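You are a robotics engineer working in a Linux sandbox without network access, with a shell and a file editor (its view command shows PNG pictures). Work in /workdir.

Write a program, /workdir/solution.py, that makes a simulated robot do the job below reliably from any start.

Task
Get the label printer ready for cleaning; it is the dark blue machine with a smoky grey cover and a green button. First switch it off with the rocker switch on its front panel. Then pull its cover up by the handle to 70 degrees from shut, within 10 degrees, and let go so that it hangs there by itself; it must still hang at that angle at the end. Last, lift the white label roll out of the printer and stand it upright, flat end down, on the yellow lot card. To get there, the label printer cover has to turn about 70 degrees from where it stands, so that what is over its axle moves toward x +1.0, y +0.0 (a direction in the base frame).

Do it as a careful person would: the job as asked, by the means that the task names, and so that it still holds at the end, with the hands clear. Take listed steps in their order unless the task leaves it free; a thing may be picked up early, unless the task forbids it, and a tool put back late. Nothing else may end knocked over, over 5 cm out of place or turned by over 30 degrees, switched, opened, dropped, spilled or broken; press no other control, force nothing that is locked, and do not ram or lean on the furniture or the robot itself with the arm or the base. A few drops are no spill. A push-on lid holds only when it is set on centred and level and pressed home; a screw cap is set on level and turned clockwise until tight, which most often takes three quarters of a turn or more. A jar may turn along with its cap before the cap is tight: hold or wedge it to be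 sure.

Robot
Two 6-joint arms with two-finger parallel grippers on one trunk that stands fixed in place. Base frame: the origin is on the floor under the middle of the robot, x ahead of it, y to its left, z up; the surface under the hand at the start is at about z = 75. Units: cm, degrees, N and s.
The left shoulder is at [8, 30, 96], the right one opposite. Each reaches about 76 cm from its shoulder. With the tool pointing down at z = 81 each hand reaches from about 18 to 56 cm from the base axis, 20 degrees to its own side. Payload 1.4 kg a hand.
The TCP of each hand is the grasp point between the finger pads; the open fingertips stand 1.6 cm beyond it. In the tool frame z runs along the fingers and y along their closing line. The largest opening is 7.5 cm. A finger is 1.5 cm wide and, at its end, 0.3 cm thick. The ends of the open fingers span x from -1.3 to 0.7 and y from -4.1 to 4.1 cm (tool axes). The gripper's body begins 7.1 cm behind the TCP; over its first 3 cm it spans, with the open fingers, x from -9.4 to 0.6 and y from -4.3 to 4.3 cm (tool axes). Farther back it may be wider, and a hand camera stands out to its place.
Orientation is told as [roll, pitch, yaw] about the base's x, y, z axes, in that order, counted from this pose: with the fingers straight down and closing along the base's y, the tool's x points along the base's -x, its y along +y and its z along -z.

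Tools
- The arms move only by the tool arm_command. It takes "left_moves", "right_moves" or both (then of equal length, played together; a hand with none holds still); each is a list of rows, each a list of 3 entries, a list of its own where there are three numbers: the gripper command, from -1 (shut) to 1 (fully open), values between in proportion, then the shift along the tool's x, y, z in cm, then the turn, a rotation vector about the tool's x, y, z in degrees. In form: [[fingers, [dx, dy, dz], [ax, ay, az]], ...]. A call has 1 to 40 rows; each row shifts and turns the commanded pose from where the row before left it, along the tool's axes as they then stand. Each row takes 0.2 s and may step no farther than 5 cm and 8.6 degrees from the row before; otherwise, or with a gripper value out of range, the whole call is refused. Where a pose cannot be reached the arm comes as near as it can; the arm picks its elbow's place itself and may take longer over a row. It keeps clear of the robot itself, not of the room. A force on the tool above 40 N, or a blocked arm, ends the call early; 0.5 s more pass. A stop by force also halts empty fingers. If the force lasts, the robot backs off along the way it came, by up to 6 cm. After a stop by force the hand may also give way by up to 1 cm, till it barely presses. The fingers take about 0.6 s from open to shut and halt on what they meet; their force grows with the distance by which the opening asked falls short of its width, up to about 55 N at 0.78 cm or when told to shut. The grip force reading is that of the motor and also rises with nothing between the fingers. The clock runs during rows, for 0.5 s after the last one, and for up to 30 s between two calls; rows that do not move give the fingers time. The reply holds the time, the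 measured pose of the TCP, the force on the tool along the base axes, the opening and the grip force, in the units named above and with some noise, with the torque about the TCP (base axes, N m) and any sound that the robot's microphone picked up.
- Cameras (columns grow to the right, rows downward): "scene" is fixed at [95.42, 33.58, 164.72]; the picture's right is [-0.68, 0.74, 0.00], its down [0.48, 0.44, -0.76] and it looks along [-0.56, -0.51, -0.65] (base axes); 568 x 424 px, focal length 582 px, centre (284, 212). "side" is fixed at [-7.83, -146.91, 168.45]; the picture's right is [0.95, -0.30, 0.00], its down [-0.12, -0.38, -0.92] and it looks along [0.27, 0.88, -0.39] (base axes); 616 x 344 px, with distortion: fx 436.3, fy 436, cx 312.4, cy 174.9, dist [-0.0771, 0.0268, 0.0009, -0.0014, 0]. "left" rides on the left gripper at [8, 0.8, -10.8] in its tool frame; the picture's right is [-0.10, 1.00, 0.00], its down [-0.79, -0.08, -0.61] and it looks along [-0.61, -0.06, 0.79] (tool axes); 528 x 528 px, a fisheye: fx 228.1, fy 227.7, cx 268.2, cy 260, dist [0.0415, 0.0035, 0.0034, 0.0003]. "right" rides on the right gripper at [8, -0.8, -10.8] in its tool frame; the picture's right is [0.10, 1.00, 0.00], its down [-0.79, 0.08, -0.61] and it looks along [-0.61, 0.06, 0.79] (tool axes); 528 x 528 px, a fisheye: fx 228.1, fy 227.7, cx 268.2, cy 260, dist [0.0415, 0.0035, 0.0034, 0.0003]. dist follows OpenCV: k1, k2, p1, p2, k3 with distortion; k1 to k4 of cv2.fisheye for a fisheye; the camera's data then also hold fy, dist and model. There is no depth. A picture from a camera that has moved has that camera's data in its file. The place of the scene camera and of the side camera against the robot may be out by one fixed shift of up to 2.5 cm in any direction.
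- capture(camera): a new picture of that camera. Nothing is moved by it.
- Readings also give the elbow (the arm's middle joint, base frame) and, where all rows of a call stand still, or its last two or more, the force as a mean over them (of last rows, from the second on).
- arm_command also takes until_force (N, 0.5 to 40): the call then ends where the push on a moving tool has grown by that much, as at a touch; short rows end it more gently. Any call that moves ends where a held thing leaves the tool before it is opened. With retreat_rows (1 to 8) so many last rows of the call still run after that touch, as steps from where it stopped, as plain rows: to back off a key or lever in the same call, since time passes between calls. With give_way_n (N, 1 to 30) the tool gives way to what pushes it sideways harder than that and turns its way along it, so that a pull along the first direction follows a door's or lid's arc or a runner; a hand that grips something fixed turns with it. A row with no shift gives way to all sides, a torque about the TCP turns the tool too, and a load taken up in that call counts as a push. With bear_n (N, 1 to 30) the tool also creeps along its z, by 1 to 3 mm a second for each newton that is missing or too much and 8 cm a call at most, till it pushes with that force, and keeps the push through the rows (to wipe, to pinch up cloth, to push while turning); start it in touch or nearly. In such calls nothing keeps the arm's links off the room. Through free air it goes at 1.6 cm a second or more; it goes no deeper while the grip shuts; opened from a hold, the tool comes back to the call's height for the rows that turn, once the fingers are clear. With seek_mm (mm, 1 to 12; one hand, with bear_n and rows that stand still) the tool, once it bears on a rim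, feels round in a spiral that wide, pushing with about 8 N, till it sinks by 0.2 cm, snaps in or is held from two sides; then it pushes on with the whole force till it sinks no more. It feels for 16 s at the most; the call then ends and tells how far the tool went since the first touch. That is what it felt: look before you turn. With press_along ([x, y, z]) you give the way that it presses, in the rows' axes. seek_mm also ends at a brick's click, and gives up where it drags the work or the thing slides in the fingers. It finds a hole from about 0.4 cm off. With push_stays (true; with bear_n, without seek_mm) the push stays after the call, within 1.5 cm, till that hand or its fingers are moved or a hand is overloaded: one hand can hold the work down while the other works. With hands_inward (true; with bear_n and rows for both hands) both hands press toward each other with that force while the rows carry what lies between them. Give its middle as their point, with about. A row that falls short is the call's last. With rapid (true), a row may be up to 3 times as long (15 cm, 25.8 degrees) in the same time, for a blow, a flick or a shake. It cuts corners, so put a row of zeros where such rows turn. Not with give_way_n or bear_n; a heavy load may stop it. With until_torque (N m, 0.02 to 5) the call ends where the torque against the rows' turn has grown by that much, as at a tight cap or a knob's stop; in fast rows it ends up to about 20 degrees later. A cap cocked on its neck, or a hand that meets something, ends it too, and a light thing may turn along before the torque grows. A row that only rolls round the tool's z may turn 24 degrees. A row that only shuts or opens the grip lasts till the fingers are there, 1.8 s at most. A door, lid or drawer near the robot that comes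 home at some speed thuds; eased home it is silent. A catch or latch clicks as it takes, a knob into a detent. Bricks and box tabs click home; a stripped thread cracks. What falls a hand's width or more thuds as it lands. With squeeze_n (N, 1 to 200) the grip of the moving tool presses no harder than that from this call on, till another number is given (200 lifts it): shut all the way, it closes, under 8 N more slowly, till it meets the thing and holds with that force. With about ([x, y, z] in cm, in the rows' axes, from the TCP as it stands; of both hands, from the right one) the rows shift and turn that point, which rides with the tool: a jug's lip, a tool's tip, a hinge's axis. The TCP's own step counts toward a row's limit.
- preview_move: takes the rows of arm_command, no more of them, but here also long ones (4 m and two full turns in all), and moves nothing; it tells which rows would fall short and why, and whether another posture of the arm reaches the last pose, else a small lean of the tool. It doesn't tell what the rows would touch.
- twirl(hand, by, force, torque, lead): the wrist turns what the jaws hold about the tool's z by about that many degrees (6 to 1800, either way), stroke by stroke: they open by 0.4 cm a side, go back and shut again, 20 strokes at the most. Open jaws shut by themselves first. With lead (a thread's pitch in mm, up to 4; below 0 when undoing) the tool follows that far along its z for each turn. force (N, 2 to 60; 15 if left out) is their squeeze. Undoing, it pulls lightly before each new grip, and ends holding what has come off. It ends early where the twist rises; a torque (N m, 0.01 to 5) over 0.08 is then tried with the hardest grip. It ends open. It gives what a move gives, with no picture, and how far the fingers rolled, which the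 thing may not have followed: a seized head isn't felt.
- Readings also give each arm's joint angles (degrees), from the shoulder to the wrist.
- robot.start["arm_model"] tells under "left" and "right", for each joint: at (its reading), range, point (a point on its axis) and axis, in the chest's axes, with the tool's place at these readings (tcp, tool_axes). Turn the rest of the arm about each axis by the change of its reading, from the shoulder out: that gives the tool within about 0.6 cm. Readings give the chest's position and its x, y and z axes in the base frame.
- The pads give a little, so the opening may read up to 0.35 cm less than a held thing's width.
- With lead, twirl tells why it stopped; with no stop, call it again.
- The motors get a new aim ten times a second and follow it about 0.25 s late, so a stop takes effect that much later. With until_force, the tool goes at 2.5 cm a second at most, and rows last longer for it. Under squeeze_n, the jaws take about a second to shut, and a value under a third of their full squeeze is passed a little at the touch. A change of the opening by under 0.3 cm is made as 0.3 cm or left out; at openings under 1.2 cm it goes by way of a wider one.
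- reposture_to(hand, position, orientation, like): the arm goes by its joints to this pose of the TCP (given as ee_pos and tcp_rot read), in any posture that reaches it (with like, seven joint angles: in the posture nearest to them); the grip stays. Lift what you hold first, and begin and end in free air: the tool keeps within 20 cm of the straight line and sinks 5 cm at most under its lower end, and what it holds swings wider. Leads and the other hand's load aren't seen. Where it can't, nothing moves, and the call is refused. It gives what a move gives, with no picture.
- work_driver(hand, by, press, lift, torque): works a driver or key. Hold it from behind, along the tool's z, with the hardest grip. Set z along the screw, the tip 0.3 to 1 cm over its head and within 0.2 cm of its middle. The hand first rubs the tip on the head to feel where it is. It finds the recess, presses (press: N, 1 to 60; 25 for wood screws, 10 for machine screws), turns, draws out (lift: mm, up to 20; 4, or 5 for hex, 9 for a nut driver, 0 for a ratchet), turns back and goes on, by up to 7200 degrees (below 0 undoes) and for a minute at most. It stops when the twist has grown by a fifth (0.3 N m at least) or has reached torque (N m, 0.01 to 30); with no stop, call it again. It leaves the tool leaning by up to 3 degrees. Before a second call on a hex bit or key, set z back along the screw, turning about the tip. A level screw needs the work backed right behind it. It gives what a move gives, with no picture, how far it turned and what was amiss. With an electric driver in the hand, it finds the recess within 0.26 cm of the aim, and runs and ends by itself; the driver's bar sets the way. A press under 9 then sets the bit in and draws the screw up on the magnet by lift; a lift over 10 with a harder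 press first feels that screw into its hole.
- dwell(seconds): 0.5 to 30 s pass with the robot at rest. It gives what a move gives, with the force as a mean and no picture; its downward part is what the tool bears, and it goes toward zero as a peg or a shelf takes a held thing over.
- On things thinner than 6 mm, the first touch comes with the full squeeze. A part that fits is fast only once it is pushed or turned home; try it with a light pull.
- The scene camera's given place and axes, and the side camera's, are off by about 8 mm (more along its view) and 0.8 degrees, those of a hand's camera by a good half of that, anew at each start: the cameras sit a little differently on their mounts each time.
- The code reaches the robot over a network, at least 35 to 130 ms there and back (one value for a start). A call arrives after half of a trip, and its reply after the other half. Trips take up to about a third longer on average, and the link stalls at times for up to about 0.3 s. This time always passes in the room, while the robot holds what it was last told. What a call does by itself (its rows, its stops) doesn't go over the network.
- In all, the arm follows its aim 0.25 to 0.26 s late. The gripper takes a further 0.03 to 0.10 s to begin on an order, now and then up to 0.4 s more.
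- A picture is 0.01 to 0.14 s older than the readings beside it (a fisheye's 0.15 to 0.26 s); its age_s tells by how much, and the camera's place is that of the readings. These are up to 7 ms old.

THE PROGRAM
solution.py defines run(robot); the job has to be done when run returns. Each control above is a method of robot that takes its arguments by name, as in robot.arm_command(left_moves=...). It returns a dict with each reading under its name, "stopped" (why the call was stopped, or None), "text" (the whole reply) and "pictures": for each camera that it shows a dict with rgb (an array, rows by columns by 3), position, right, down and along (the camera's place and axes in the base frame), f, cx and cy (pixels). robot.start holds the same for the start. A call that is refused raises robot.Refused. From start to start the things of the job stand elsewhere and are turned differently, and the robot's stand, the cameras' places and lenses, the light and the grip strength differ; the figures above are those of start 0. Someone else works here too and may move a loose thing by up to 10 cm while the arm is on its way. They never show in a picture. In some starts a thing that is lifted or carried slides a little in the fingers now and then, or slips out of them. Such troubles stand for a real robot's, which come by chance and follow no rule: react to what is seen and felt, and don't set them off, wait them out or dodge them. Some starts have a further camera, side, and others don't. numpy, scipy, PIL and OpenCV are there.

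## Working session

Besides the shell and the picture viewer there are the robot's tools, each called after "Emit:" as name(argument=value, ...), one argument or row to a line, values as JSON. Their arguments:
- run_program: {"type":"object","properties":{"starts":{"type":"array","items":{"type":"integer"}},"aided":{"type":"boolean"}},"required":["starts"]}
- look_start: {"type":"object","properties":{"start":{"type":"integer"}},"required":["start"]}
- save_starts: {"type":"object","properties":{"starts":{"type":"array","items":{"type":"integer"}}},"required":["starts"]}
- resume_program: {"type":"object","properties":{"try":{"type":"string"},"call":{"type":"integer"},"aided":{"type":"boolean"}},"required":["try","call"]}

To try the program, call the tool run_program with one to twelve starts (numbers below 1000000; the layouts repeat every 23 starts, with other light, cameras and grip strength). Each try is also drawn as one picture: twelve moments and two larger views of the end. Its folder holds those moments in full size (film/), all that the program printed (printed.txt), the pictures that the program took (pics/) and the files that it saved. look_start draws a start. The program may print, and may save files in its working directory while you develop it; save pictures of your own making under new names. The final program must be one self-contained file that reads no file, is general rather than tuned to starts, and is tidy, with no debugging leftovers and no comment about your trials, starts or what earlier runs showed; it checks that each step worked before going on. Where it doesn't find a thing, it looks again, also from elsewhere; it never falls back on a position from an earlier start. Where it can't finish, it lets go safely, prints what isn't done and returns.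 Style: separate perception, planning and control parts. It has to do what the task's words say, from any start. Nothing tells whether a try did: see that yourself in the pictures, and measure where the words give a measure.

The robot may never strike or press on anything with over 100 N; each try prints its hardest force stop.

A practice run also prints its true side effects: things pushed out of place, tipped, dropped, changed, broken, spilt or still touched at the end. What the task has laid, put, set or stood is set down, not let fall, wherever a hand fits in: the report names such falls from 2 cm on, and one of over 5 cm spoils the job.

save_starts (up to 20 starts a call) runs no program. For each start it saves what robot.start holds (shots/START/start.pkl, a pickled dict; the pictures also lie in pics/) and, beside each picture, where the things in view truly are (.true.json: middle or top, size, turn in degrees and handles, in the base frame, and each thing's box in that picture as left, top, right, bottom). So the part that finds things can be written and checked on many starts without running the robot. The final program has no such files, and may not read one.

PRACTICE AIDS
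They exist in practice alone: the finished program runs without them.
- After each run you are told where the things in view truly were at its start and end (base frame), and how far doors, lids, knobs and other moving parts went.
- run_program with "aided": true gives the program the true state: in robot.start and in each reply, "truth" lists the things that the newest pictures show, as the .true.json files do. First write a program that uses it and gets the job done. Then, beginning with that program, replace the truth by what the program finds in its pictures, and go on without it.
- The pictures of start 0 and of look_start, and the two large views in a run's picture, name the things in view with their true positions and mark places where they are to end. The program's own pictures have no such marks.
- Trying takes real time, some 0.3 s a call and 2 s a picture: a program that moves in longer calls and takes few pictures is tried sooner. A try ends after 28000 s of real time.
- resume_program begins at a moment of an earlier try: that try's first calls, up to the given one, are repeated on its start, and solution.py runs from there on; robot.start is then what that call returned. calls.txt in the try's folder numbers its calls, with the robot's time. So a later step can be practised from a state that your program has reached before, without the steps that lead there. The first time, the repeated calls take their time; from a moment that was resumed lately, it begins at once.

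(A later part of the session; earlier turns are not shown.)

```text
truly, at the start (base frame, cm): label printer power switch middle [48.2, -11.2, 82.8], turned to 50.0 degrees (shut 0.0, open 50.0); label printer cover middle [67.9, -20.0, 92.8], turned to -0.0 degrees (shut 0.0, open 100.0); lot card middle [29.0, -17.0, 75.0], turned -85.0 degrees; label printer print button middle [49.0, -27.8, 82.9], slid to -0.0 (shut 0.0, open 0.5); pre-inked stamp middle [35.0, -31.0, 78.9], turned -90.0 degrees; date coder heat switch middle [47.3, 24.0, 81.8], turned to -0.0 degrees (shut 0.0, open 50.0); sample pouch middle [32.0, 42.0, 75.2]; check weigher power switch middle [49.2, -47.2, 82.8], turned to 50.0 degrees (shut 0.0, open 50.0); pouch sealer time dial middle [47.9, 52.0, 82.2], turned to 0.0 degrees (shut 0.0, open 120.0); packing list middle [32.0, 10.0, 75.0], its own corners [[23.9, 0.0, 75.0], [38.6, -1.0, 75.0], [40.1, 20.0, 75.0], [25.4, 21.0, 75.0]], 100% lying open; pouch sealer power switch middle [48.2, 59.5, 82.8], turned to 50.0 degrees (shut 0.0, open 50.0); sample pouch middle [32.0, 58.0, 75.2]; check weigher pan middle [65.5, -58.0, 86.8], slid to -0.0 (shut -0.3, open 1.1); pouch sealer arm middle [67.4, 55.0, 96.4], turned to -0.0 degrees (shut 0.0, open 32.0); date coder arm middle [70.0, 14.0, 105.8], turned to -0.0 degrees (shut 0.0, open 34.0); check weigher tare button middle [50.0, -68.0, 82.9], slid to -0.0 (shut 0.0, open 0.5)
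truly, at the end (base frame, cm): label printer power switch middle [47.3, -11.2, 81.8], turned to -0.0 degrees (shut 0.0, open 50.0); label printer cover middle [75.8, -20.0, 101.8], turned to 70.8 degrees (shut 0.0, open 100.0); started label roll middle [29.3, -17.1, 77.8], turned 39.0 degrees; lot card middle [29.2, -16.9, 75.0], turned -85.0 degrees; date coder heat switch middle [47.3, 24.0, 81.8], turned to -0.0 degrees (shut 0.0, open 50.0); sample pouch middle [32.0, 42.0, 75.2]; pouch sealer time dial middle [47.9, 52.0, 82.2], turned to 0.0 degrees (shut 0.0, open 120.0); packing list middle [32.0, 10.0, 75.0], its own corners [[23.9, 0.0, 75.0], [38.6, -1.0, 75.0], [40.1, 20.0, 75.0], [25.4, 21.0, 75.0]], 100% lying open; label printer print button middle [49.0, -27.8, 82.9], slid to -0.0 (shut 0.0, open 0.5); pouch sealer power switch middle [48.2, 59.5, 82.8], turned to 50.0 degrees (shut 0.0, open 50.0); sample pouch middle [32.0, 58.0, 75.2]; pre-inked stamp middle [35.0, -31.0, 78.9], turned -90.0 degrees; check weigher power switch middle [49.2, -47.2, 82.8], turned to 50.0 degrees (shut 0.0, open 50.0); pouch sealer arm middle [67.4, 55.0, 96.4], turned to -0.0 degrees (shut 0.0, open 32.0); date coder arm middle [70.0, 14.0, 105.8], turned to -0.0 degrees (shut 0.0, open 34.0)
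truly, parts that move: label printer power switch turns from 0 (shut) to 50 (open) degrees: 50 at the start, -0 to 50 on the way, -0 at the end; label printer cover turns from 0 (shut) to 100 (open) degrees: -0 at the start, -0 to 70.9 on the way, 70.8 at the end; label printer print button slides from 0 (shut) to 5 (open) mm: -0 at the start, -0 to -0 on the way, -0 at the end; date coder heat switch turns from 0 (shut) to 50 (open) degrees: -0 at the start, -0 to -0 on the way, -0 at the end; check weigher power switch turns from 0 (shut) to 50 (open) degrees: 50 at the start, 50 to 50 on the way, 50 at the end; pouch sealer time dial turns from 0 (shut) to 120 (open) degrees: 0 at the start, 0 to 0 on the way, 0 at the end; pouch sealer power switch turns from 0 (shut) to 50 (open) degrees: 50 at the start, 50 to 50 on the way, 50 at the end; check weigher pan slides from -3 (shut) to 11 (open) mm: -0 at the start, -0 to -0 on the way, -0 at the end
The printer is off, its cover hangs at 72 degrees and the roll stands on the lot card.

start 1038: the program ran to its end; ended at 166 s after 131 calls; force stops 0; side effects: none; picture: runs/041_start1038/film.png
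truly, at the start (base frame, cm): label printer power switch middle [48.2, -1.2, 82.8], turned to 50.0 degrees (shut 0.0, open 50.0); label printer cover middle [67.9, -10.0, 92.8], turned to -0.0 degrees (shut 0.0, open 100.0); lot card middle [29.0, -7.0, 75.0], turned -85.0 degrees; date coder heat switch middle [47.3, 34.0, 81.8], turned to -0.0 degrees (shut 0.0, open 50.0); check weigher power switch middle [49.2, -37.2, 82.8], turned to 50.0 degrees (shut 0.0, open 50.0); pre-inked stamp middle [35.0, -21.0, 78.9], turned -90.0 degrees; label printer print button middle [49.0, -17.8, 82.9], slid to -0.0 (shut 0.0, open 0.5); packing list middle [32.0, 20.0, 75.0], its own corners [[23.9, 10.0, 75.0], [38.6, 9.0, 75.0], [40.1, 30.0, 75.0], [25.4, 31.0, 75.0]], 100% lying open; sample pouch middle [32.0, 52.0, 75.2]; check weigher tare button middle [50.0, -58.0, 82.9], slid to -0.0 (shut 0.0, open 0.5); check weigher pan middle [65.5, -48.0, 86.8], slid to -0.0 (shut -0.3, open 1.1); pouch sealer time dial middle [47.9, 62.0, 82.2], turned to 0.0 degrees (shut 0.0, open 120.0); date coder arm middle [70.0, 24.0, 105.8], turned to -0.0 degrees (shut 0.0, open 34.0); pouch sealer power switch middle [48.2, 69.5, 82.8], turned to 50.0 degrees (shut 0.0, open 50.0); sample pouch middle [32.0, 68.0, 75.2]; code scanner power switch middle [49.2, -72.0, 82.8], turned to 50.0 degrees (shut 0.0, open 50.0)
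truly, at the end (base frame, cm): label printer power switch middle [47.3, -1.2, 81.8], turned to -0.0 degrees (shut 0.0, open 50.0); label printer cover middle [75.5, -10.0, 101.7], turned to 69.1 degrees (shut 0.0, open 100.0); started label roll middle [29.1, -6.7, 77.8], turned -162.0 degrees; lot card middle [29.0, -7.0, 75.0], turned -87.0 degrees; date coder heat switch middle [47.3, 34.0, 81.8], turned to -0.0 degrees (shut 0.0, open 50.0); packing list middle [32.0, 20.0, 75.0], its own corners [[23.9, 10.0, 75.0], [38.6, 9.0, 75.0], [40.1, 30.0, 75.0], [25.4, 31.0, 75.0]], 100% lying open; label printer print button middle [49.0, -17.8, 82.9], slid to -0.0 (shut 0.0, open 0.5); sample pouch middle [32.0, 52.0, 75.2]; pre-inked stamp middle [35.0, -21.0, 78.9], turned -90.0 degrees; pouch sealer time dial middle [47.9, 62.0, 82.2], turned to 0.0 degrees (shut 0.0, open 120.0); date coder arm middle [70.0, 24.0, 105.8], turned to -0.0 degrees (shut 0.0, open 34.0); check weigher power switch middle [49.2, -37.2, 82.8], turned to 50.0 degrees (shut 0.0, open 50.0); pouch sealer power switch middle [48.2, 69.5, 82.8], turned to 50.0 degrees (shut 0.0, open 50.0); sample pouch middle [32.0, 68.0, 75.2]
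truly, parts that move: label printer power switch turns from 0 (shut) to 50 (open) degrees: 50 at the start, -0 to 50 on the way, -0 at the end; label printer cover turns from 0 (shut) to 100 (open) degrees: -0 at the start, -0 to 69.2 on the way, 69.1 at the end; date coder heat switch turns from 0 (shut) to 50 (open) degrees: -0 at the start, -0 to -0 on the way, -0 at the end; check weigher power switch turns from 0 (shut) to 50 (open) degrees: 50 at the start, 50 to 50 on the way, 50 at the end; label printer print button slides from 0 (shut) to 5 (open) mm: -0 at the start, -0 to -0 on the way, -0 at the end; check weigher tare button slides from 0 (shut) to 5 (open) mm: -0 at the start, -0 to -0 on the way, -0 at the end; check weigher pan slides from -3 (shut) to 11 (open) mm: -0 at the start, -0 to -0 on the way, -0 at the end; pouch sealer time dial turns from 0 (shut) to 120 (open) degrees: 0 at the start, 0 to 0 on the way, 0 at the end
The printer is off, its cover hangs at 71 degrees and the roll stands on the lot card.

start 1039: the program ran to its end; ended at 145 s after 120 calls; force stops 0; side effects: none; picture: runs/041_start1039/film.png
truly, at the start (base frame, cm): label printer power switch middle [43.2, -11.2, 82.8], turned to 50.0 degrees (shut 0.0, open 50.0); label printer cover middle [62.9, -20.0, 92.8], turned to -0.0 degrees (shut 0.0, open 100.0); lot card middle [24.0, -17.0, 75.0], turned -85.0 degrees; label printer print button middle [44.0, -27.8, 82.9], slid to -0.0 (shut 0.0, open 0.5); date coder heat switch middle [42.3, 24.0, 81.8], turned to -0.0 degrees (shut 0.0, open 50.0); pre-inked stamp middle [30.0, -31.0, 78.9], turned -90.0 degrees; check weigher power switch middle [44.2, -47.2, 82.8], turned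 to 50.0 degrees (shut 0.0, open 50.0); sample pouch middle [27.0, 42.0, 75.2]; pouch sealer time dial middle [42.9, 52.0, 82.2], turned to 0.0 degrees (shut 0.0, open 120.0); packing list middle [27.0, 10.0, 75.0], its own corners [[18.9, 0.0, 75.0], [33.6, -1.0, 75.0], [35.1, 20.0, 75.0], [20.4, 21.0, 75.0]], 100% lying open; pouch sealer power switch middle [43.2, 59.5, 82.8], turned to 50.0 degrees (shut 0.0, open 50.0); sample pouch middle [27.0, 58.0, 75.2]; pouch sealer arm middle [62.4, 55.0, 96.4], turned to -0.0 degrees (shut 0.0, open 32.0); date coder arm middle [65.0, 14.0, 105.8], turned to -0.0 degrees (shut 0.0, open 34.0); check weigher pan middle [60.5, -58.0, 86.8], slid to -0.0 (shut -0.3, open 1.1); check weigher tare button middle [45.0, -68.0, 82.9], slid to -0.0 (shut 0.0, open 0.5)
truly, at the end (base frame, cm): label printer power switch middle [42.3, -11.2, 81.8], turned to -0.0 degrees (shut 0.0, open 50.0); label printer cover middle [70.5, -20.0, 101.7], turned to 69.0 degrees (shut 0.0, open 100.0); started label roll middle [23.9, -17.3, 77.8], turned 164.0 degrees; lot card middle [24.0, -17.0, 75.0], turned -85.0 degrees; date coder heat switch middle [42.3, 24.0, 81.8], turned to -0.0 degrees (shut 0.0, open 50.0); sample pouch middle [27.0, 42.0, 75.2]; pouch sealer time dial middle [42.9, 52.0, 82.2], turned to 0.0 degrees (shut 0.0, open 120.0); label printer print button middle [44.0, -27.8, 82.9], slid to -0.0 (shut 0.0, open 0.5); packing list middle [27.0, 10.0, 75.0], its own corners [[18.9, 0.0, 75.0], [33.6, -1.0, 75.0], [35.1, 20.0, 75.0], [20.4, 21.0, 75.0]], 100% lying open; pouch sealer power switch middle [43.2, 59.5, 82.8], turned to 50.0 degrees (shut 0.0, open 50.0); pre-inked stamp middle [30.0, -31.0, 78.9], turned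 -90.0 degrees; sample pouch middle [27.0, 58.0, 75.2]; date coder arm middle [65.0, 14.0, 105.8], turned to -0.0 degrees (shut 0.0, open 34.0); pouch sealer arm middle [62.4, 55.0, 96.4], turned to -0.0 degrees (shut 0.0, open 32.0); check weigher power switch middle [44.2, -47.2, 82.8], turned to 50.0 degrees (shut 0.0, open 50.0)
truly, parts that move: label printer power switch turns from 0 (shut) to 50 (open) degrees: 50 at the start, -0 to 50 on the way, -0 at the end; label printer cover turns from 0 (shut) to 100 (open) degrees: -0 at the start, -0 to 69.1 on the way, 69 at the end; label printer print button slides from 0 (shut) to 5 (open) mm: -0 at the start, -0 to -0 on the way, -0 at the end; date coder heat switch turns from 0 (shut) to 50 (open) degrees: -0 at the start, -0 to -0 on the way, -0 at the end; check weigher power switch turns from 0 (shut) to 50 (open) degrees: 50 at the start, 50 to 50 on the way, 50 at the end; pouch sealer time dial turns from 0 (shut) to 120 (open) degrees: 0 at the start, 0 to 0 on the way, 0 at the end; pouch sealer power switch turns from 0 (shut) to 50 (open) degrees: 50 at the start, 50 to 50 on the way, 50 at the end; pouch sealer arm turns from 0 (shut) to 32 (open) degrees: -0 at the start, -0 to -0 on the way, -0 at the end
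The printer is off, its cover hangs at 71 degrees and the roll stands on the lot card.

start 1040: the program ran to its end; ended at 171 s after 132 calls; force stops 0; side effects: none; picture: runs/041_start1040/film.png
truly, at the start (base frame, cm): label printer power switch middle [48.2, -1.2, 82.8], turned to 50.0 degrees (shut 0.0, open 50.0); label printer cover middle [67.9, -10.0, 92.8], turned to -0.0 degrees (shut 0.0, open 100.0); lot card middle [29.0, -7.0, 75.0], turned -85.0 degrees; date coder heat switch middle [47.3, 34.0, 81.8], turned to -0.0 degrees (shut 0.0, open 50.0); check weigher power switch middle [49.2, -37.2, 82.8], turned to 50.0 degrees (shut 0.0, open 50.0); pre-inked stamp middle [35.0, -21.0, 78.9], turned -90.0 degrees; label printer print button middle [49.0, -17.8, 82.9], slid to -0.0 (shut 0.0, open 0.5); packing list middle [32.0, 20.0, 75.0], its own corners [[23.9, 10.0, 75.0], [38.6, 9.0, 75.0], [40.1, 30.0, 75.0], [25.4, 31.0, 75.0]], 100% lying open; sample pouch middle [32.0, 52.0, 75.2]; check weigher tare button middle [50.0, -58.0, 82.9], slid to -0.0 (shut 0.0, open 0.5); check weigher pan middle [65.5, -48.0, 86.8], slid to -0.0 (shut -0.3, open 1.1); pouch sealer time dial middle [47.9, 62.0, 82.2], turned to 0.0 degrees (shut 0.0, open 120.0); date coder arm middle [70.0, 24.0, 105.8], turned to -0.0 degrees (shut 0.0, open 34.0); pouch sealer power switch middle [48.2, 69.5, 82.8], turned to 50.0 degrees (shut 0.0, open 50.0); sample pouch middle [32.0, 68.0, 75.2]; code scanner power switch middle [49.2, -72.0, 82.8], turned to 50.0 degrees (shut 0.0, open 50.0)
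truly, at the end (base frame, cm): label printer power switch middle [47.3, -1.2, 81.8], turned to -0.0 degrees (shut 0.0, open 50.0); label printer cover middle [75.4, -10.0, 101.7], turned to 68.6 degrees (shut 0.0, open 100.0); started label roll middle [29.3, -6.8, 77.8], turned 23.0 degrees; lot card middle [29.0, -7.0, 75.0], turned -85.0 degrees; date coder heat switch middle [47.3, 34.0, 81.8], turned to -0.0 degrees (shut 0.0, open 50.0); packing list middle [32.0, 20.0, 75.0], its own corners [[23.9, 10.0, 75.0], [38.6, 9.0, 75.0], [40.1, 30.0, 75.0], [25.4, 31.0, 75.0]], 100% lying open; label printer print button middle [49.0, -17.8, 82.9], slid to -0.0 (shut 0.0, open 0.5); sample pouch middle [32.0, 52.0, 75.2]; pre-inked stamp middle [35.0, -21.0, 78.9], turned -90.0 degrees; pouch sealer time dial middle [47.9, 62.0, 82.2], turned to 0.0 degrees (shut 0.0, open 120.0); date coder arm middle [70.0, 24.0, 105.8], turned to -0.0 degrees (shut 0.0, open 34.0); check weigher power switch middle [49.2, -37.2, 82.8], turned to 50.0 degrees (shut 0.0, open 50.0); pouch sealer power switch middle [48.2, 69.5, 82.8], turned to 50.0 degrees (shut 0.0, open 50.0); sample pouch middle [32.0, 68.0, 75.2]
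truly, parts that move: label printer power switch turns from 0 (shut) to 50 (open) degrees: 50 at the start, -0 to 50 on the way, -0 at the end; label printer cover turns from 0 (shut) to 100 (open) degrees: -0 at the start, -0 to 68.7 on the way, 68.6 at the end; date coder heat switch turns from 0 (shut) to 50 (open) degrees: -0 at the start, -0 to -0 on the way, -0 at the end; check weigher power switch turns from 0 (shut) to 50 (open) degrees: 50 at the start, 50 to 50 on the way, 50 at the end; label printer print button slides from 0 (shut) to 5 (open) mm: -0 at the start, -0 to -0 on the way, -0 at the end; check weigher tare button slides from 0 (shut) to 5 (open) mm: -0 at the start, -0 to -0 on the way, -0 at the end; check weigher pan slides from -3 (shut) to 11 (open) mm: -0 at the start, -0 to -0 on the way, -0 at the end; pouch sealer time dial turns from 0 (shut) to 120 (open) degrees: 0 at the start, 0 to 0 on the way, 0 at the end
The printer is off, its cover hangs at 69 degrees and the roll stands on the lot card.

start 1041: the program ran to its end; ended at 154 s after 120 calls; force stops 0; side effects: none; picture: runs/041_start1041/film.png
truly, at the start (base frame, cm): label printer power switch middle [48.2, -1.2, 82.8], turned to 50.0 degrees (shut 0.0, open 50.0); label printer cover middle [67.9, -10.0, 92.8], turned to -0.0 degrees (shut 0.0, open 100.0); lot card middle [29.0, -7.0, 75.0], turned -85.0 degrees; date coder heat switch middle [47.3, 34.0, 81.8], turned to -0.0 degrees (shut 0.0, open 50.0); check weigher power switch middle [49.2, -37.2, 82.8], turned to 50.0 degrees (shut 0.0, open 50.0); pre-inked stamp middle [35.0, -21.0, 78.9], turned -90.0 degrees; label printer print button middle [49.0, -17.8, 82.9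], slid to -0.0 (shut 0.0, open 0.5); packing list middle [32.0, 20.0, 75.0], its own corners [[23.9, 10.0, 75.0], [38.6, 9.0, 75.0], [40.1, 30.0, 75.0], [25.4, 31.0, 75.0]], 100% lying open; sample pouch middle [32.0, 52.0, 75.2]; check weigher tare button middle [50.0, -58.0, 82.9], slid to -0.0 (shut 0.0, open 0.5); check weigher pan middle [65.5, -48.0, 86.8], slid to -0.0 (shut -0.3, open 1.1); pouch sealer time dial middle [47.9, 62.0, 82.2], turned to 0.0 degrees (shut 0.0, open 120.0); date coder arm middle [70.0, 24.0, 105.8], turned to -0.0 degrees (shut 0.0, open 34.0); pouch sealer power switch middle [48.2, 69.5, 82.8], turned to 50.0 degrees (shut 0.0, open 50.0); sample pouch middle [32.0, 68.0, 75.2]; code scanner power switch middle [49.2, -72.0, 82.8], turned to 50.0 degrees (shut 0.0, open 50.0)
truly, at the end (base frame, cm): label printer power switch middle [47.3, -1.2, 81.8], turned to -0.0 degrees (shut 0.0, open 50.0); label printer cover middle [75.5, -10.0, 101.7], turned to 69.2 degrees (shut 0.0, open 100.0); started label roll middle [29.0, -6.9, 77.8], turned 174.0 degrees; lot card middle [29.3, -6.8, 75.0], turned -85.0 degrees; date coder heat switch middle [47.3, 34.0, 81.8], turned to -0.0 degrees (shut 0.0, open 50.0); packing list middle [32.0, 20.0, 75.0], its own corners [[23.9, 10.0, 75.0], [38.6, 9.0, 75.0], [40.1, 30.0, 75.0], [25.4, 31.0, 75.0]], 100% lying open; label printer print button middle [49.0, -17.8, 82.9], slid to -0.0 (shut 0.0, open 0.5); sample pouch middle [32.0, 52.0, 75.2]; pre-inked stamp middle [35.0, -21.0, 78.9], turned -90.0 degrees; pouch sealer time dial middle [47.9, 62.0, 82.2], turned to 0.0 degrees (shut 0.0, open 120.0); date coder arm middle [70.0, 24.0, 105.8], turned to -0.0 degrees (shut 0.0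, open 34.0); check weigher power switch middle [49.2, -37.2, 82.8], turned to 50.0 degrees (shut 0.0, open 50.0); pouch sealer power switch middle [48.2, 69.5, 82.8], turned to 50.0 degrees (shut 0.0, open 50.0); sample pouch middle [32.0, 68.0, 75.2]
truly, parts that move: label printer power switch turns from 0 (shut) to 50 (open) degrees: 50 at the start, -0 to 50 on the way, -0 at the end; label printer cover turns from 0 (shut) to 100 (open) degrees: -0 at the start, -0 to 69.2 on the way, 69.2 at the end; date coder heat switch turns from 0 (shut) to 50 (open) degrees: -0 at the start, -0 to -0 on the way, -0 at the end; check weigher power switch turns from 0 (shut) to 50 (open) degrees: 50 at the start, 50 to 50 on the way, 50 at the end; label printer print button slides from 0 (shut) to 5 (open) mm: -0 at the start, -0 to -0 on the way, -0 at the end; check weigher tare button slides from 0 (shut) to 5 (open) mm: -0 at the start, -0 to -0 on the way, -0 at the end; check weigher pan slides from -3 (shut) to 11 (open) mm: -0 at the start, -0 to -0 on the way, -0 at the end; pouch sealer time dial turns from 0 (shut) to 120 (open) degrees: 0 at the start, 0 to 0 on the way, 0 at the end
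The printer is off, its cover hangs at 70 degrees and the roll stands on the lot card.

start 1042: the program ran to its end; ended at 182 s after 137 calls; force stops 0; side effects: none; picture: runs/041_start1042/film.png
truly, at the start (base frame, cm): label printer power switch middle [48.2, -1.2, 82.8], turned to 50.0 degrees (shut 0.0, open 50.0); label printer cover middle [67.9, -10.0, 92.8], turned to -0.0 degrees (shut 0.0, open 100.0); lot card middle [29.0, -7.0, 75.0], turned -85.0 degrees; date coder heat switch middle [47.3, 34.0, 81.8], turned to -0.0 degrees (shut 0.0, open 50.0); check weigher power switch middle [49.2, -37.2, 82.8], turned to 50.0 degrees (shut 0.0, open 50.0); pre-inked stamp middle [35.0, -21.0, 78.9], turned -90.0 degrees; label printer print button middle [49.0, -17.8, 82.9], slid to -0.0 (shut 0.0, open 0.5); packing list middle [32.0, 20.0, 75.0], its own corners [[23.9, 10.0, 75.0], [38.6, 9.0, 75.0], [40.1, 30.0, 75.0], [25.4, 31.0, 75.0]], 100% lying open; sample pouch middle [32.0, 52.0, 75.2]; check weigher tare button middle [50.0, -58.0, 82.9], slid to -0.0 (shut 0.0, open 0.5); check weigher pan middle [65.5, -48.0, 86.8], slid to -0.0 (shut -0.3, open 1.1); pouch sealer time dial middle [47.9, 62.0, 82.2], turned to 0.0 degrees (shut 0.0, open 120.0); date coder arm middle [70.0, 24.0, 105.8], turned to -0.0 degrees (shut 0.0, open 34.0); pouch sealer power switch middle [48.2, 69.5, 82.8], turned to 50.0 degrees (shut 0.0, open 50.0); sample pouch middle [32.0, 68.0, 75.2]; code scanner power switch middle [49.2, -72.0, 82.8], turned to 50.0 degrees (shut 0.0, open 50.0)
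truly, at the end (base frame, cm): label printer power switch middle [47.3, -1.2, 81.8], turned to -0.0 degrees (shut 0.0, open 50.0); label printer cover middle [75.6, -10.0, 101.7], turned to 69.3 degrees (shut 0.0, open 100.0); started label roll middle [29.1, -6.9, 77.8], turned 146.0 degrees; lot card middle [29.0, -7.0, 75.0], turned -85.0 degrees; date coder heat switch middle [47.3, 34.0, 81.8], turned to -0.0 degrees (shut 0.0, open 50.0); packing list middle [32.0, 20.0, 75.0], its own corners [[23.9, 10.0, 75.0], [38.6, 9.0, 75.0], [40.1, 30.0, 75.0], [25.4, 31.0, 75.0]], 100% lying open; label printer print button middle [49.0, -17.8, 82.9], slid to -0.0 (shut 0.0, open 0.5); sample pouch middle [32.0, 52.0, 75.2]; pre-inked stamp middle [35.0, -21.0, 78.9], turned -90.0 degrees; pouch sealer time dial middle [47.9, 62.0, 82.2], turned to 0.0 degrees (shut 0.0, open 120.0); date coder arm middle [70.0, 24.0, 105.8], turned to -0.0 degrees (shut 0.0, open 34.0); check weigher power switch middle [49.2, -37.2, 82.8], turned to 50.0 degrees (shut 0.0, open 50.0); pouch sealer power switch middle [48.2, 69.5, 82.8], turned to 50.0 degrees (shut 0.0, open 50.0); sample pouch middle [32.0, 68.0, 75.2]
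truly, parts that move: label printer power switch turns from 0 (shut) to 50 (open) degrees: 50 at the start, -0 to 50 on the way, -0 at the end; label printer cover turns from 0 (shut) to 100 (open) degrees: -0 at the start, -0 to 69.3 on the way, 69.3 at the end; date coder heat switch turns from 0 (shut) to 50 (open) degrees: -0 at the start, -0 to -0 on the way, -0 at the end; check weigher power switch turns from 0 (shut) to 50 (open) degrees: 50 at the start, 50 to 50 on the way, 50 at the end; label printer print button slides from 0 (shut) to 5 (open) mm: -0 at the start, -0 to -0 on the way, -0 at the end; check weigher tare button slides from 0 (shut) to 5 (open) mm: -0 at the start, -0 to -0 on the way, -0 at the end; check weigher pan slides from -3 (shut) to 11 (open) mm: -0 at the start, -0 to -0 on the way, -0 at the end; pouch sealer time dial turns from 0 (shut) to 120 (open) degrees: 0 at the start, 0 to 0 on the way, 0 at the end
The printer is off, its cover hangs at 71 degrees and the roll stands on the lot card.

start 1043: the program ran to its end; ended at 178 s after 131 calls; force stops 0; side effects: none; picture: runs/041_start1043/film.png
truly, at the start (base frame, cm): label printer power switch middle [48.2, -6.2, 82.8], turned to 50.0 degrees (shut 0.0, open 50.0); label printer cover middle [67.9, -15.0, 92.8], turned to -0.0 degrees (shut 0.0, open 100.0); lot card middle [29.0, -12.0, 75.0], turned -85.0 degrees; date coder heat switch middle [47.3, 29.0, 81.8], turned to -0.0 degrees (shut 0.0, open 50.0); pre-inked stamp middle [35.0, -26.0, 78.9], turned -90.0 degrees; label printer print button middle [49.0, -22.8, 82.9], slid to -0.0 (shut 0.0, open 0.5); check weigher power switch middle [49.2, -42.2, 82.8], turned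 to 50.0 degrees (shut 0.0, open 50.0); packing list middle [32.0, 15.0, 75.0], its own corners [[23.9, 5.0, 75.0], [38.6, 4.0, 75.0], [40.1, 25.0, 75.0], [25.4, 26.0, 75.0]], 100% lying open; sample pouch middle [32.0, 47.0, 75.2]; pouch sealer time dial middle [47.9, 57.0, 82.2], turned to 0.0 degrees (shut 0.0, open 120.0); check weigher pan middle [65.5, -53.0, 86.8], slid to -0.0 (shut -0.3, open 1.1); check weigher tare button middle [50.0, -63.0, 82.9], slid to -0.0 (shut 0.0, open 0.5); pouch sealer power switch middle [48.2, 64.5, 82.8], turned to 50.0 degrees (shut 0.0, open 50.0); sample pouch middle [32.0, 63.0, 75.2]; date coder arm middle [70.0, 19.0, 105.8], turned to -0.0 degrees (shut 0.0, open 34.0); pouch sealer arm middle [67.4, 60.0, 96.4], turned to -0.0 degrees (shut 0.0, open 32.0)
truly, at the end (base frame, cm): label printer power switch middle [47.3, -6.2, 81.8], turned to -0.0 degrees (shut 0.0, open 50.0); label printer cover middle [75.5, -15.0, 101.7], turned to 68.8 degrees (shut 0.0, open 100.0); started label roll middle [29.1, -11.7, 77.8], turned -13.0 degrees; lot card middle [29.6, -11.6, 75.0], turned -85.0 degrees; date coder heat switch middle [47.3, 29.0, 81.8], turned to -0.0 degrees (shut 0.0, open 50.0); packing list middle [32.0, 15.0, 75.0], its own corners [[23.9, 5.0, 75.0], [38.6, 4.0, 75.0], [40.1, 25.0, 75.0], [25.4, 26.0, 75.0]], 100% lying open; sample pouch middle [32.0, 47.0, 75.2]; label printer print button middle [49.0, -22.8, 82.9], slid to -0.0 (shut 0.0, open 0.5); pouch sealer time dial middle [47.9, 57.0, 82.2], turned to 0.0 degrees (shut 0.0, open 120.0); pre-inked stamp middle [35.0, -26.0, 78.9], turned -90.0 degrees; pouch sealer power switch middle [48.2, 64.5, 82.8], turned to 50.0 degrees (shut 0.0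, open 50.0); sample pouch middle [32.0, 63.0, 75.2]; date coder arm middle [70.0, 19.0, 105.8], turned to -0.0 degrees (shut 0.0, open 34.0); check weigher power switch middle [49.2, -42.2, 82.8], turned to 50.0 degrees (shut 0.0, open 50.0); pouch sealer arm middle [67.4, 60.0, 96.4], turned to -0.0 degrees (shut 0.0, open 32.0)
truly, parts that move: label printer power switch turns from 0 (shut) to 50 (open) degrees: 50 at the start, -0 to 50 on the way, -0 at the end; label printer cover turns from 0 (shut) to 100 (open) degrees: -0 at the start, -0 to 68.9 on the way, 68.8 at the end; date coder heat switch turns from 0 (shut) to 50 (open) degrees: -0 at the start, -0 to -0 on the way, -0 at the end; label printer print button slides from 0 (shut) to 5 (open) mm: -0 at the start, -0 to -0 on the way, -0 at the end; check weigher power switch turns from 0 (shut) to 50 (open) degrees: 50 at the start, 50 to 50 on the way, 50 at the end; pouch sealer time dial turns from 0 (shut) to 120 (open) degrees: 0 at the start, 0 to 0 on the way, 0 at the end; check weigher pan slides from -3 (shut) to 11 (open) mm: -0 at the start, -0 to -0 on the way, -0 at the end; check weigher tare button slides from 0 (shut) to 5 (open) mm: -0 at the start, -0 to -0 on the way, -0 at the end
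The printer is off, its cover hangs at 69 degrees and the roll stands on the lot card.

start 1044: the program ran to its end; ended at 189 s after 142 calls; force stops 0; side effects: none; picture: runs/041_start1044/film.png
truly, at the start (base frame, cm): label printer power switch middle [48.2, -1.2, 82.8], turned to 50.0 degrees (shut 0.0, open 50.0); label printer cover middle [67.9, -10.0, 92.8], turned to -0.0 degrees (shut 0.0, open 100.0); lot card middle [29.0, -7.0, 75.0], turned -85.0 degrees; date coder heat switch middle [47.3, 34.0, 81.8], turned to -0.0 degrees (shut 0.0, open 50.0); check weigher power switch middle [49.2, -37.2, 82.8], turned to 50.0 degrees (shut 0.0, open 50.0); pre-inked stamp middle [35.0, -21.0, 78.9], turned -90.0 degrees; label printer print button middle [49.0, -17.8, 82.9], slid to -0.0 (shut 0.0, open 0.5); packing list middle [32.0, 20.0, 75.0], its own corners [[23.9, 10.0, 75.0], [38.6, 9.0, 75.0], [40.1, 30.0, 75.0], [25.4, 31.0, 75.0]], 100% lying open; sample pouch middle [32.0, 52.0, 75.2]; check weigher tare button middle [50.0, -58.0, 82.9], slid to -0.0 (shut 0.0, open 0.5); check weigher pan middle [65.5, -48.0, 86.8], slid to -0.0 (shut -0.3, open 1.1); pouch sealer time dial middle [47.9, 62.0, 82.2], turned to 0.0 degrees (shut 0.0, open 120.0); date coder arm middle [70.0, 24.0, 105.8], turned to -0.0 degrees (shut 0.0, open 34.0); pouch sealer power switch middle [48.2, 69.5, 82.8], turned to 50.0 degrees (shut 0.0, open 50.0); sample pouch middle [32.0, 68.0, 75.2]; code scanner power switch middle [49.2, -72.0, 82.8], turned to 50.0 degrees (shut 0.0, open 50.0)
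truly, at the end (base frame, cm): label printer power switch middle [47.3, -1.2, 81.8], turned to -0.0 degrees (shut 0.0, open 50.0); label printer cover middle [75.4, -10.0, 101.7], turned to 68.4 degrees (shut 0.0, open 100.0); started label roll middle [28.4, -6.2, 77.8], turned -54.0 degrees; lot card middle [28.7, -7.1, 75.0], turned -87.0 degrees; date coder heat switch middle [47.3, 34.0, 81.8], turned to -0.0 degrees (shut 0.0, open 50.0); packing list middle [32.0, 20.0, 75.0], its own corners [[23.9, 10.0, 75.0], [38.6, 9.0, 75.0], [40.1, 30.0, 75.0], [25.4, 31.0, 75.0]], 100% lying open; label printer print button middle [49.0, -17.8, 82.9], slid to -0.0 (shut 0.0, open 0.5); sample pouch middle [32.0, 52.0, 75.2]; pre-inked stamp middle [35.0, -21.0, 78.9], turned -90.0 degrees; pouch sealer time dial middle [47.9, 62.0, 82.2], turned to 0.0 degrees (shut 0.0, open 120.0); date coder arm middle [70.0, 24.0, 105.8], turned to -0.0 degrees (shut 0.0, open 34.0); check weigher power switch middle [49.2, -37.2, 82.8], turned to 50.0 degrees (shut 0.0, open 50.0); pouch sealer power switch middle [48.2, 69.5, 82.8], turned to 50.0 degrees (shut 0.0, open 50.0); sample pouch middle [32.0, 68.0, 75.2]
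truly, parts that move: label printer power switch turns from 0 (shut) to 50 (open) degrees: 50 at the start, -0 to 50 on the way, -0 at the end; label printer cover turns from 0 (shut) to 100 (open) degrees: -0 at the start, -0 to 68.5 on the way, 68.4 at the end; date coder heat switch turns from 0 (shut) to 50 (open) degrees: -0 at the start, -0 to -0 on the way, -0 at the end; check weigher power switch turns from 0 (shut) to 50 (open) degrees: 50 at the start, 50 to 50 on the way, 50 at the end; label printer print button slides from 0 (shut) to 5 (open) mm: -0 at the start, -0 to -0 on the way, -0 at the end; check weigher tare button slides from 0 (shut) to 5 (open) mm: -0 at the start, -0 to -0 on the way, -0 at the end; check weigher pan slides from -3 (shut) to 11 (open) mm: -0 at the start, -0 to -0 on the way, -0 at the end; pouch sealer time dial turns from 0 (shut) to 120 (open) degrees: 0 at the start, 0 to 0 on the way, 0 at the end
The printer is off, its cover hangs at 71 degrees and the roll stands on the lot card.

start 1045: the program ran to its end; ended at 187 s after 136 calls; force stops 0; side effects: none; picture: runs/041_start1045/film.png
truly, at the start (base frame, cm): label printer power switch middle [48.2, 3.8, 82.8], turned to 50.0 degrees (shut 0.0, open 50.0); label printer cover middle [67.9, -5.0, 92.8], turned to -0.0 degrees (shut 0.0, open 100.0); lot card middle [29.0, -2.0, 75.0], turned -85.0 degrees; check weigher power switch middle [49.2, -32.2, 82.8], turned to 50.0 degrees (shut 0.0, open 50.0); packing list middle [32.0, 25.0, 75.0], its own corners [[23.9, 15.0, 75.0], [38.6, 14.0, 75.0], [40.1, 35.0, 75.0], [25.4, 36.0, 75.0]], 100% lying open; pre-inked stamp middle [35.0, -16.0, 78.9], turned -90.0 degrees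; label printer print button middle [49.0, -12.8, 82.9], slid to -0.0 (shut 0.0, open 0.5); check weigher tare button middle [50.0, -53.0, 82.9], slid to -0.0 (shut 0.0, open 0.5); check weigher pan middle [65.5, -43.0, 86.8], slid to -0.0 (shut -0.3, open 1.1); sample pouch middle [32.0, 57.0, 75.2]; date coder arm middle [70.0, 29.0, 105.8], turned to -0.0 degrees (shut 0.0, open 34.0); pouch sealer time dial middle [47.9, 67.0, 82.2], turned to 0.0 degrees (shut 0.0, open 120.0); code scanner power switch middle [49.2, -67.0, 82.8], turned to 50.0 degrees (shut 0.0, open 50.0)
truly, at the end (base frame, cm): label printer power switch middle [47.3, 3.8, 81.8], turned to -0.0 degrees (shut 0.0, open 50.0); label printer cover middle [75.6, -5.0, 101.8], turned to 69.7 degrees (shut 0.0, open 100.0); started label roll middle [28.9, -1.7, 77.8], turned -115.0 degrees; lot card middle [29.1, -1.9, 75.0], turned -85.0 degrees; date coder heat switch middle [47.3, 39.0, 81.8], turned to -0.0 degrees (shut 0.0, open 50.0); packing list middle [32.0, 25.0, 75.0], its own corners [[23.9, 15.0, 75.0], [38.6, 14.0, 75.0], [40.1, 35.0, 75.0], [25.4, 36.0, 75.0]], 100% lying open; label printer print button middle [49.0, -12.8, 82.9], slid to -0.0 (shut 0.0, open 0.5); sample pouch middle [32.0, 57.0, 75.2]; pre-inked stamp middle [35.0, -16.0, 78.9], turned -90.0 degrees; date coder arm middle [70.0, 29.0, 105.8], turned to -0.0 degrees (shut 0.0, open 34.0); check weigher power switch middle [49.2, -32.2, 82.8], turned to 50.0 degrees (shut 0.0, open 50.0); pouch sealer time dial middle [47.9, 67.0, 82.2], turned to 0.0 degrees (shut 0.0, open 120.0)
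truly, parts that move: label printer power switch turns from 0 (shut) to 50 (open) degrees: 50 at the start, -0 to 50 on the way, -0 at the end; label printer cover turns from 0 (shut) to 100 (open) degrees: -0 at the start, -0 to 69.8 on the way, 69.7 at the end; check weigher power switch turns from 0 (shut) to 50 (open) degrees: 50 at the start, 50 to 50 on the way, 50 at the end; label printer print button slides from 0 (shut) to 5 (open) mm: -0 at the start, -0 to -0 on the way, -0 at the end; check weigher tare button slides from 0 (shut) to 5 (open) mm: -0 at the start, -0 to -0 on the way, -0 at the end; check weigher pan slides from -3 (shut) to 11 (open) mm: -0 at the start, -0 to -0 on the way, -0 at the end; date coder arm turns from 0 (shut) to 34 (open) degrees: -0 at the start, -0 to -0 on the way, -0 at the end; pouch sealer time dial turns from 0 (shut) to 120 (open) degrees: 0 at the start, 0 to 0 on the way, 0 at the end
The printer is off, its cover hangs at 71 degrees and the roll stands on the lot card.
```

View /workdir/runs/041_start1036/film.png

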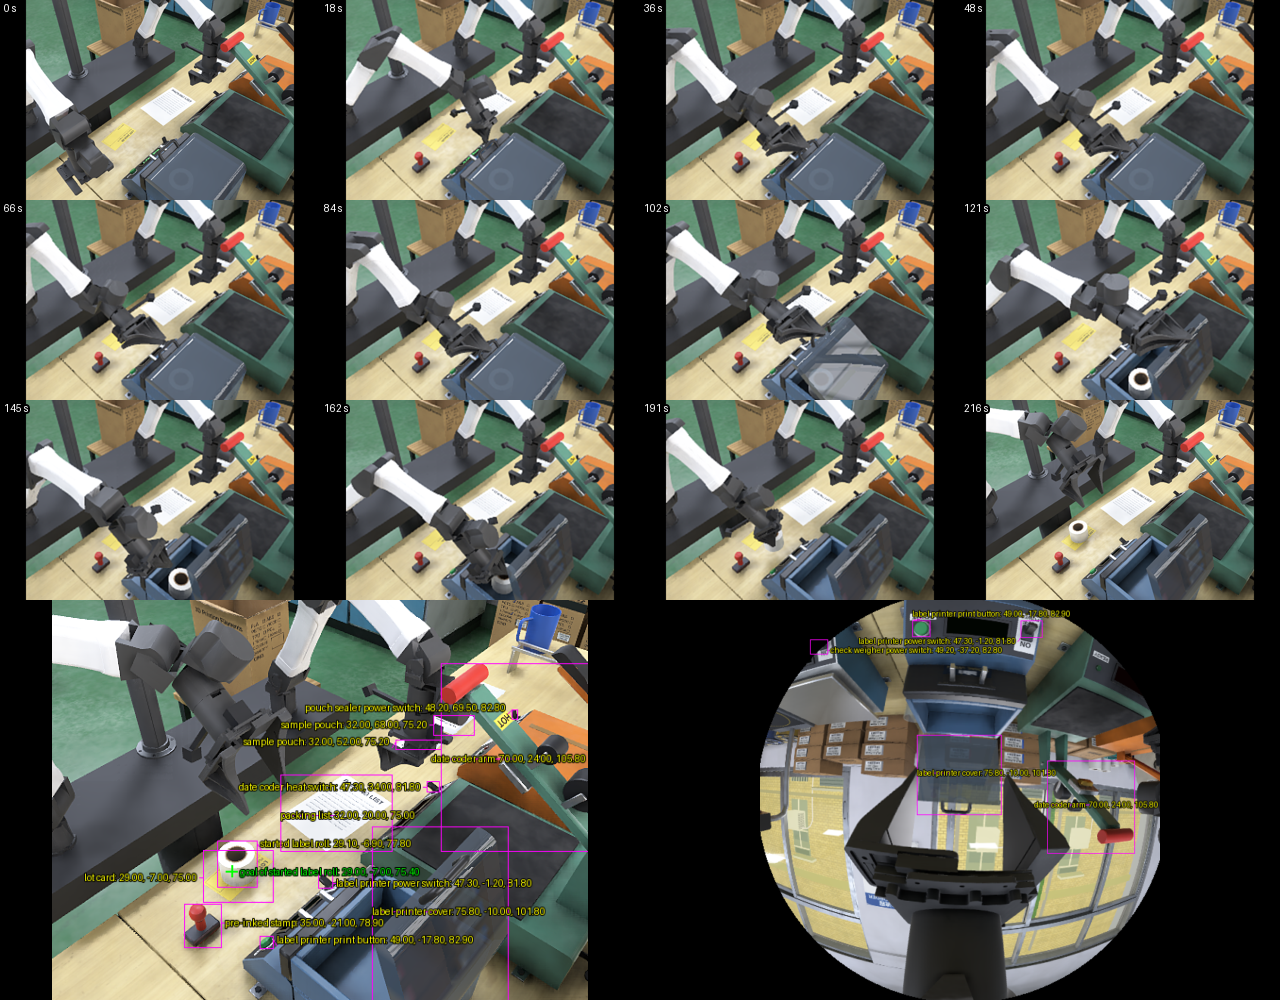

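View /workdir/runs/041_start1044/film.png

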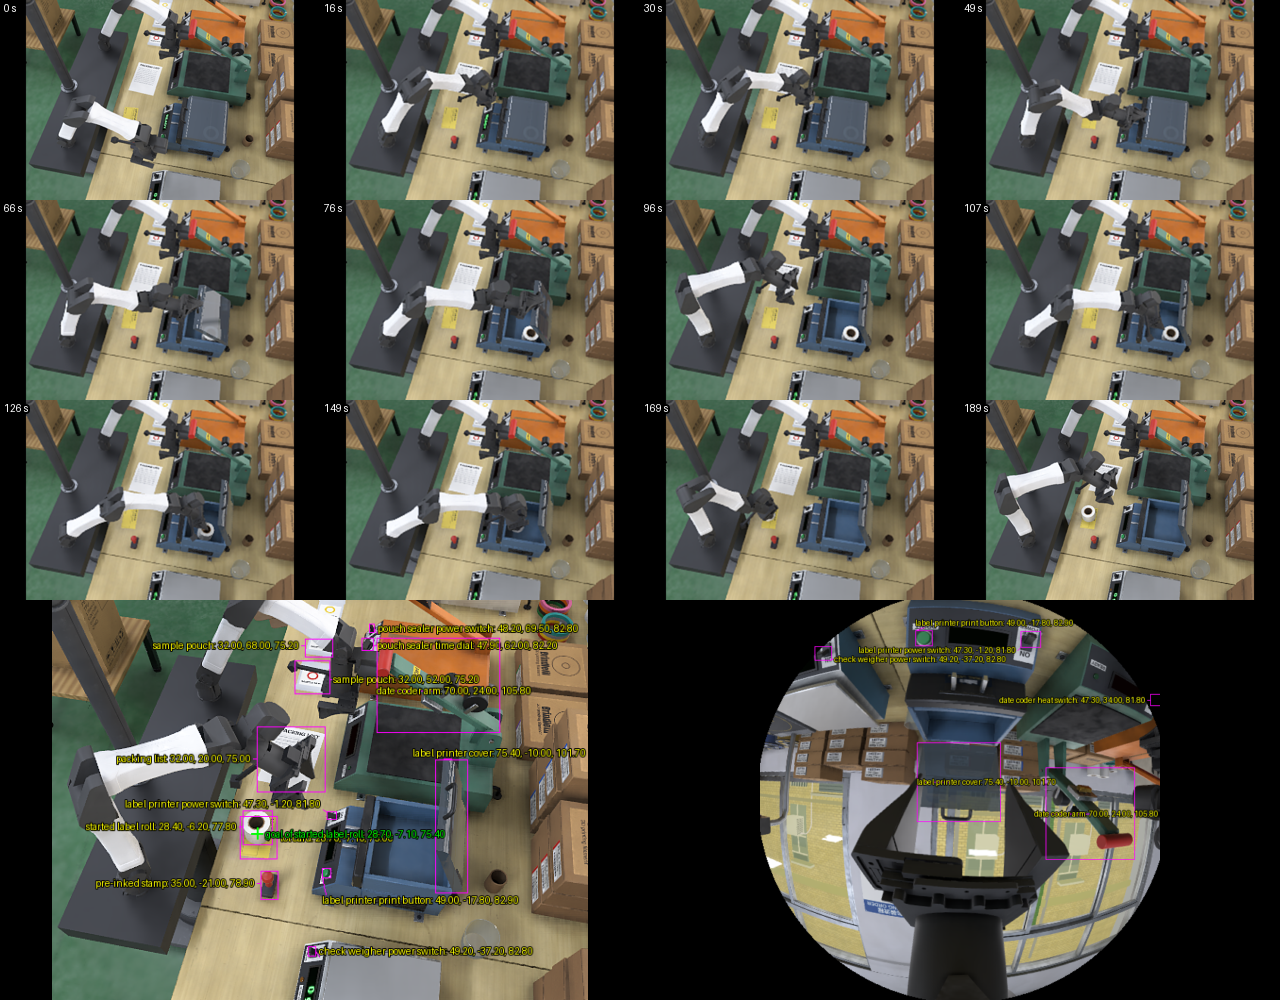

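```bash
cd /workdir && ls runs/041_start1036 runs/041_start1036/pics | head -50; sed -n '20,100p' runs/041_start1036/calls.txt | tr '\n' ';' | sed 's/ s arm_command//g' | cut -c1-1500; echo; for r in runs/041_*/; do echo "$(basename $r) $(grep -c capture $r/calls.txt) $(grep -v 'arm_command$\|capture$\|preview_move$' $r/calls.txt | cut -c1-150)"; done
```

```text
runs/041_start1036:
calls.txt
film
film.png
pics
printed.txt
solution.py

runs/041_start1036/pics:
000_left.json
000_left.png
000_right.json
000_right.png
000_scene.json
000_scene.png
000_side.json
000_side.png
003_right.json
003_right.png
007_right.json
007_right.png
009_right.json
009_right.png
012_right.json
012_right.png
027_right.json
027_right.png
031_right.json
031_right.png
033_right.json
033_right.png
071_right.json
071_right.png
073_right.json
073_right.png
130_right.json
130_right.png
132_right.json
132_right.png
134_right.json
134_right.png
137_right.json
137_right.png
156_right.json
156_right.png
159_right.json
159_right.png
175_right.json
175_right.png
193_right.json
20 23.3;21 24.3;22 25.2;23 25.3 s capture;24 27.4;25 30.8;26 30.8 s capture;27 32.1;28 32.2 s capture;29 33.5;30 34.7;31 35.9;32 37.1;33 39.7;34 40.6;35 41.8;36 43.0;37 44.2;38 45.4;39 46.5;40 47.8;41 49.0;42 50.2;43 51.6;44 52.8;45 54.0;46 55.2;47 56.9;48 57.8;49 59.6;50 60.8;51 62.0;52 63.2;53 64.3;54 65.5;55 67.1;56 68.2;57 71.8;58 75.1;59 75.2 s capture;60 76.6;61 76.7 s capture;62 78.0;63 79.2;64 80.4;65 81.5;66 84.3;67 85.5;68 86.7;69 87.8;70 89.0;71 90.2;72 91.4;73 92.6;74 93.8;75 95.0;76 96.1;77 97.3;78 99.0;79 101.1;80 102.3;81 103.2;82 104.2;83 105.2;84 106.2;85 107.2;86 108.1;87 109.1;88 110.1;89 111.1;90 112.1;91 113.0;92 114.0;93 115.0;94 116.0;95 117.0;96 118.0;97 119.0;98 120.0;99 121.3;100 123.1;

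041_start1034 16 
041_start1035 16 
041_start1036 18 
041_start1037 14 
041_start1038 16 
041_start1039 14 
041_start1040 16 
041_start1041 14 
041_start1042 16 
041_start1043 16 
041_start1044 16 
041_start1045 16 
```

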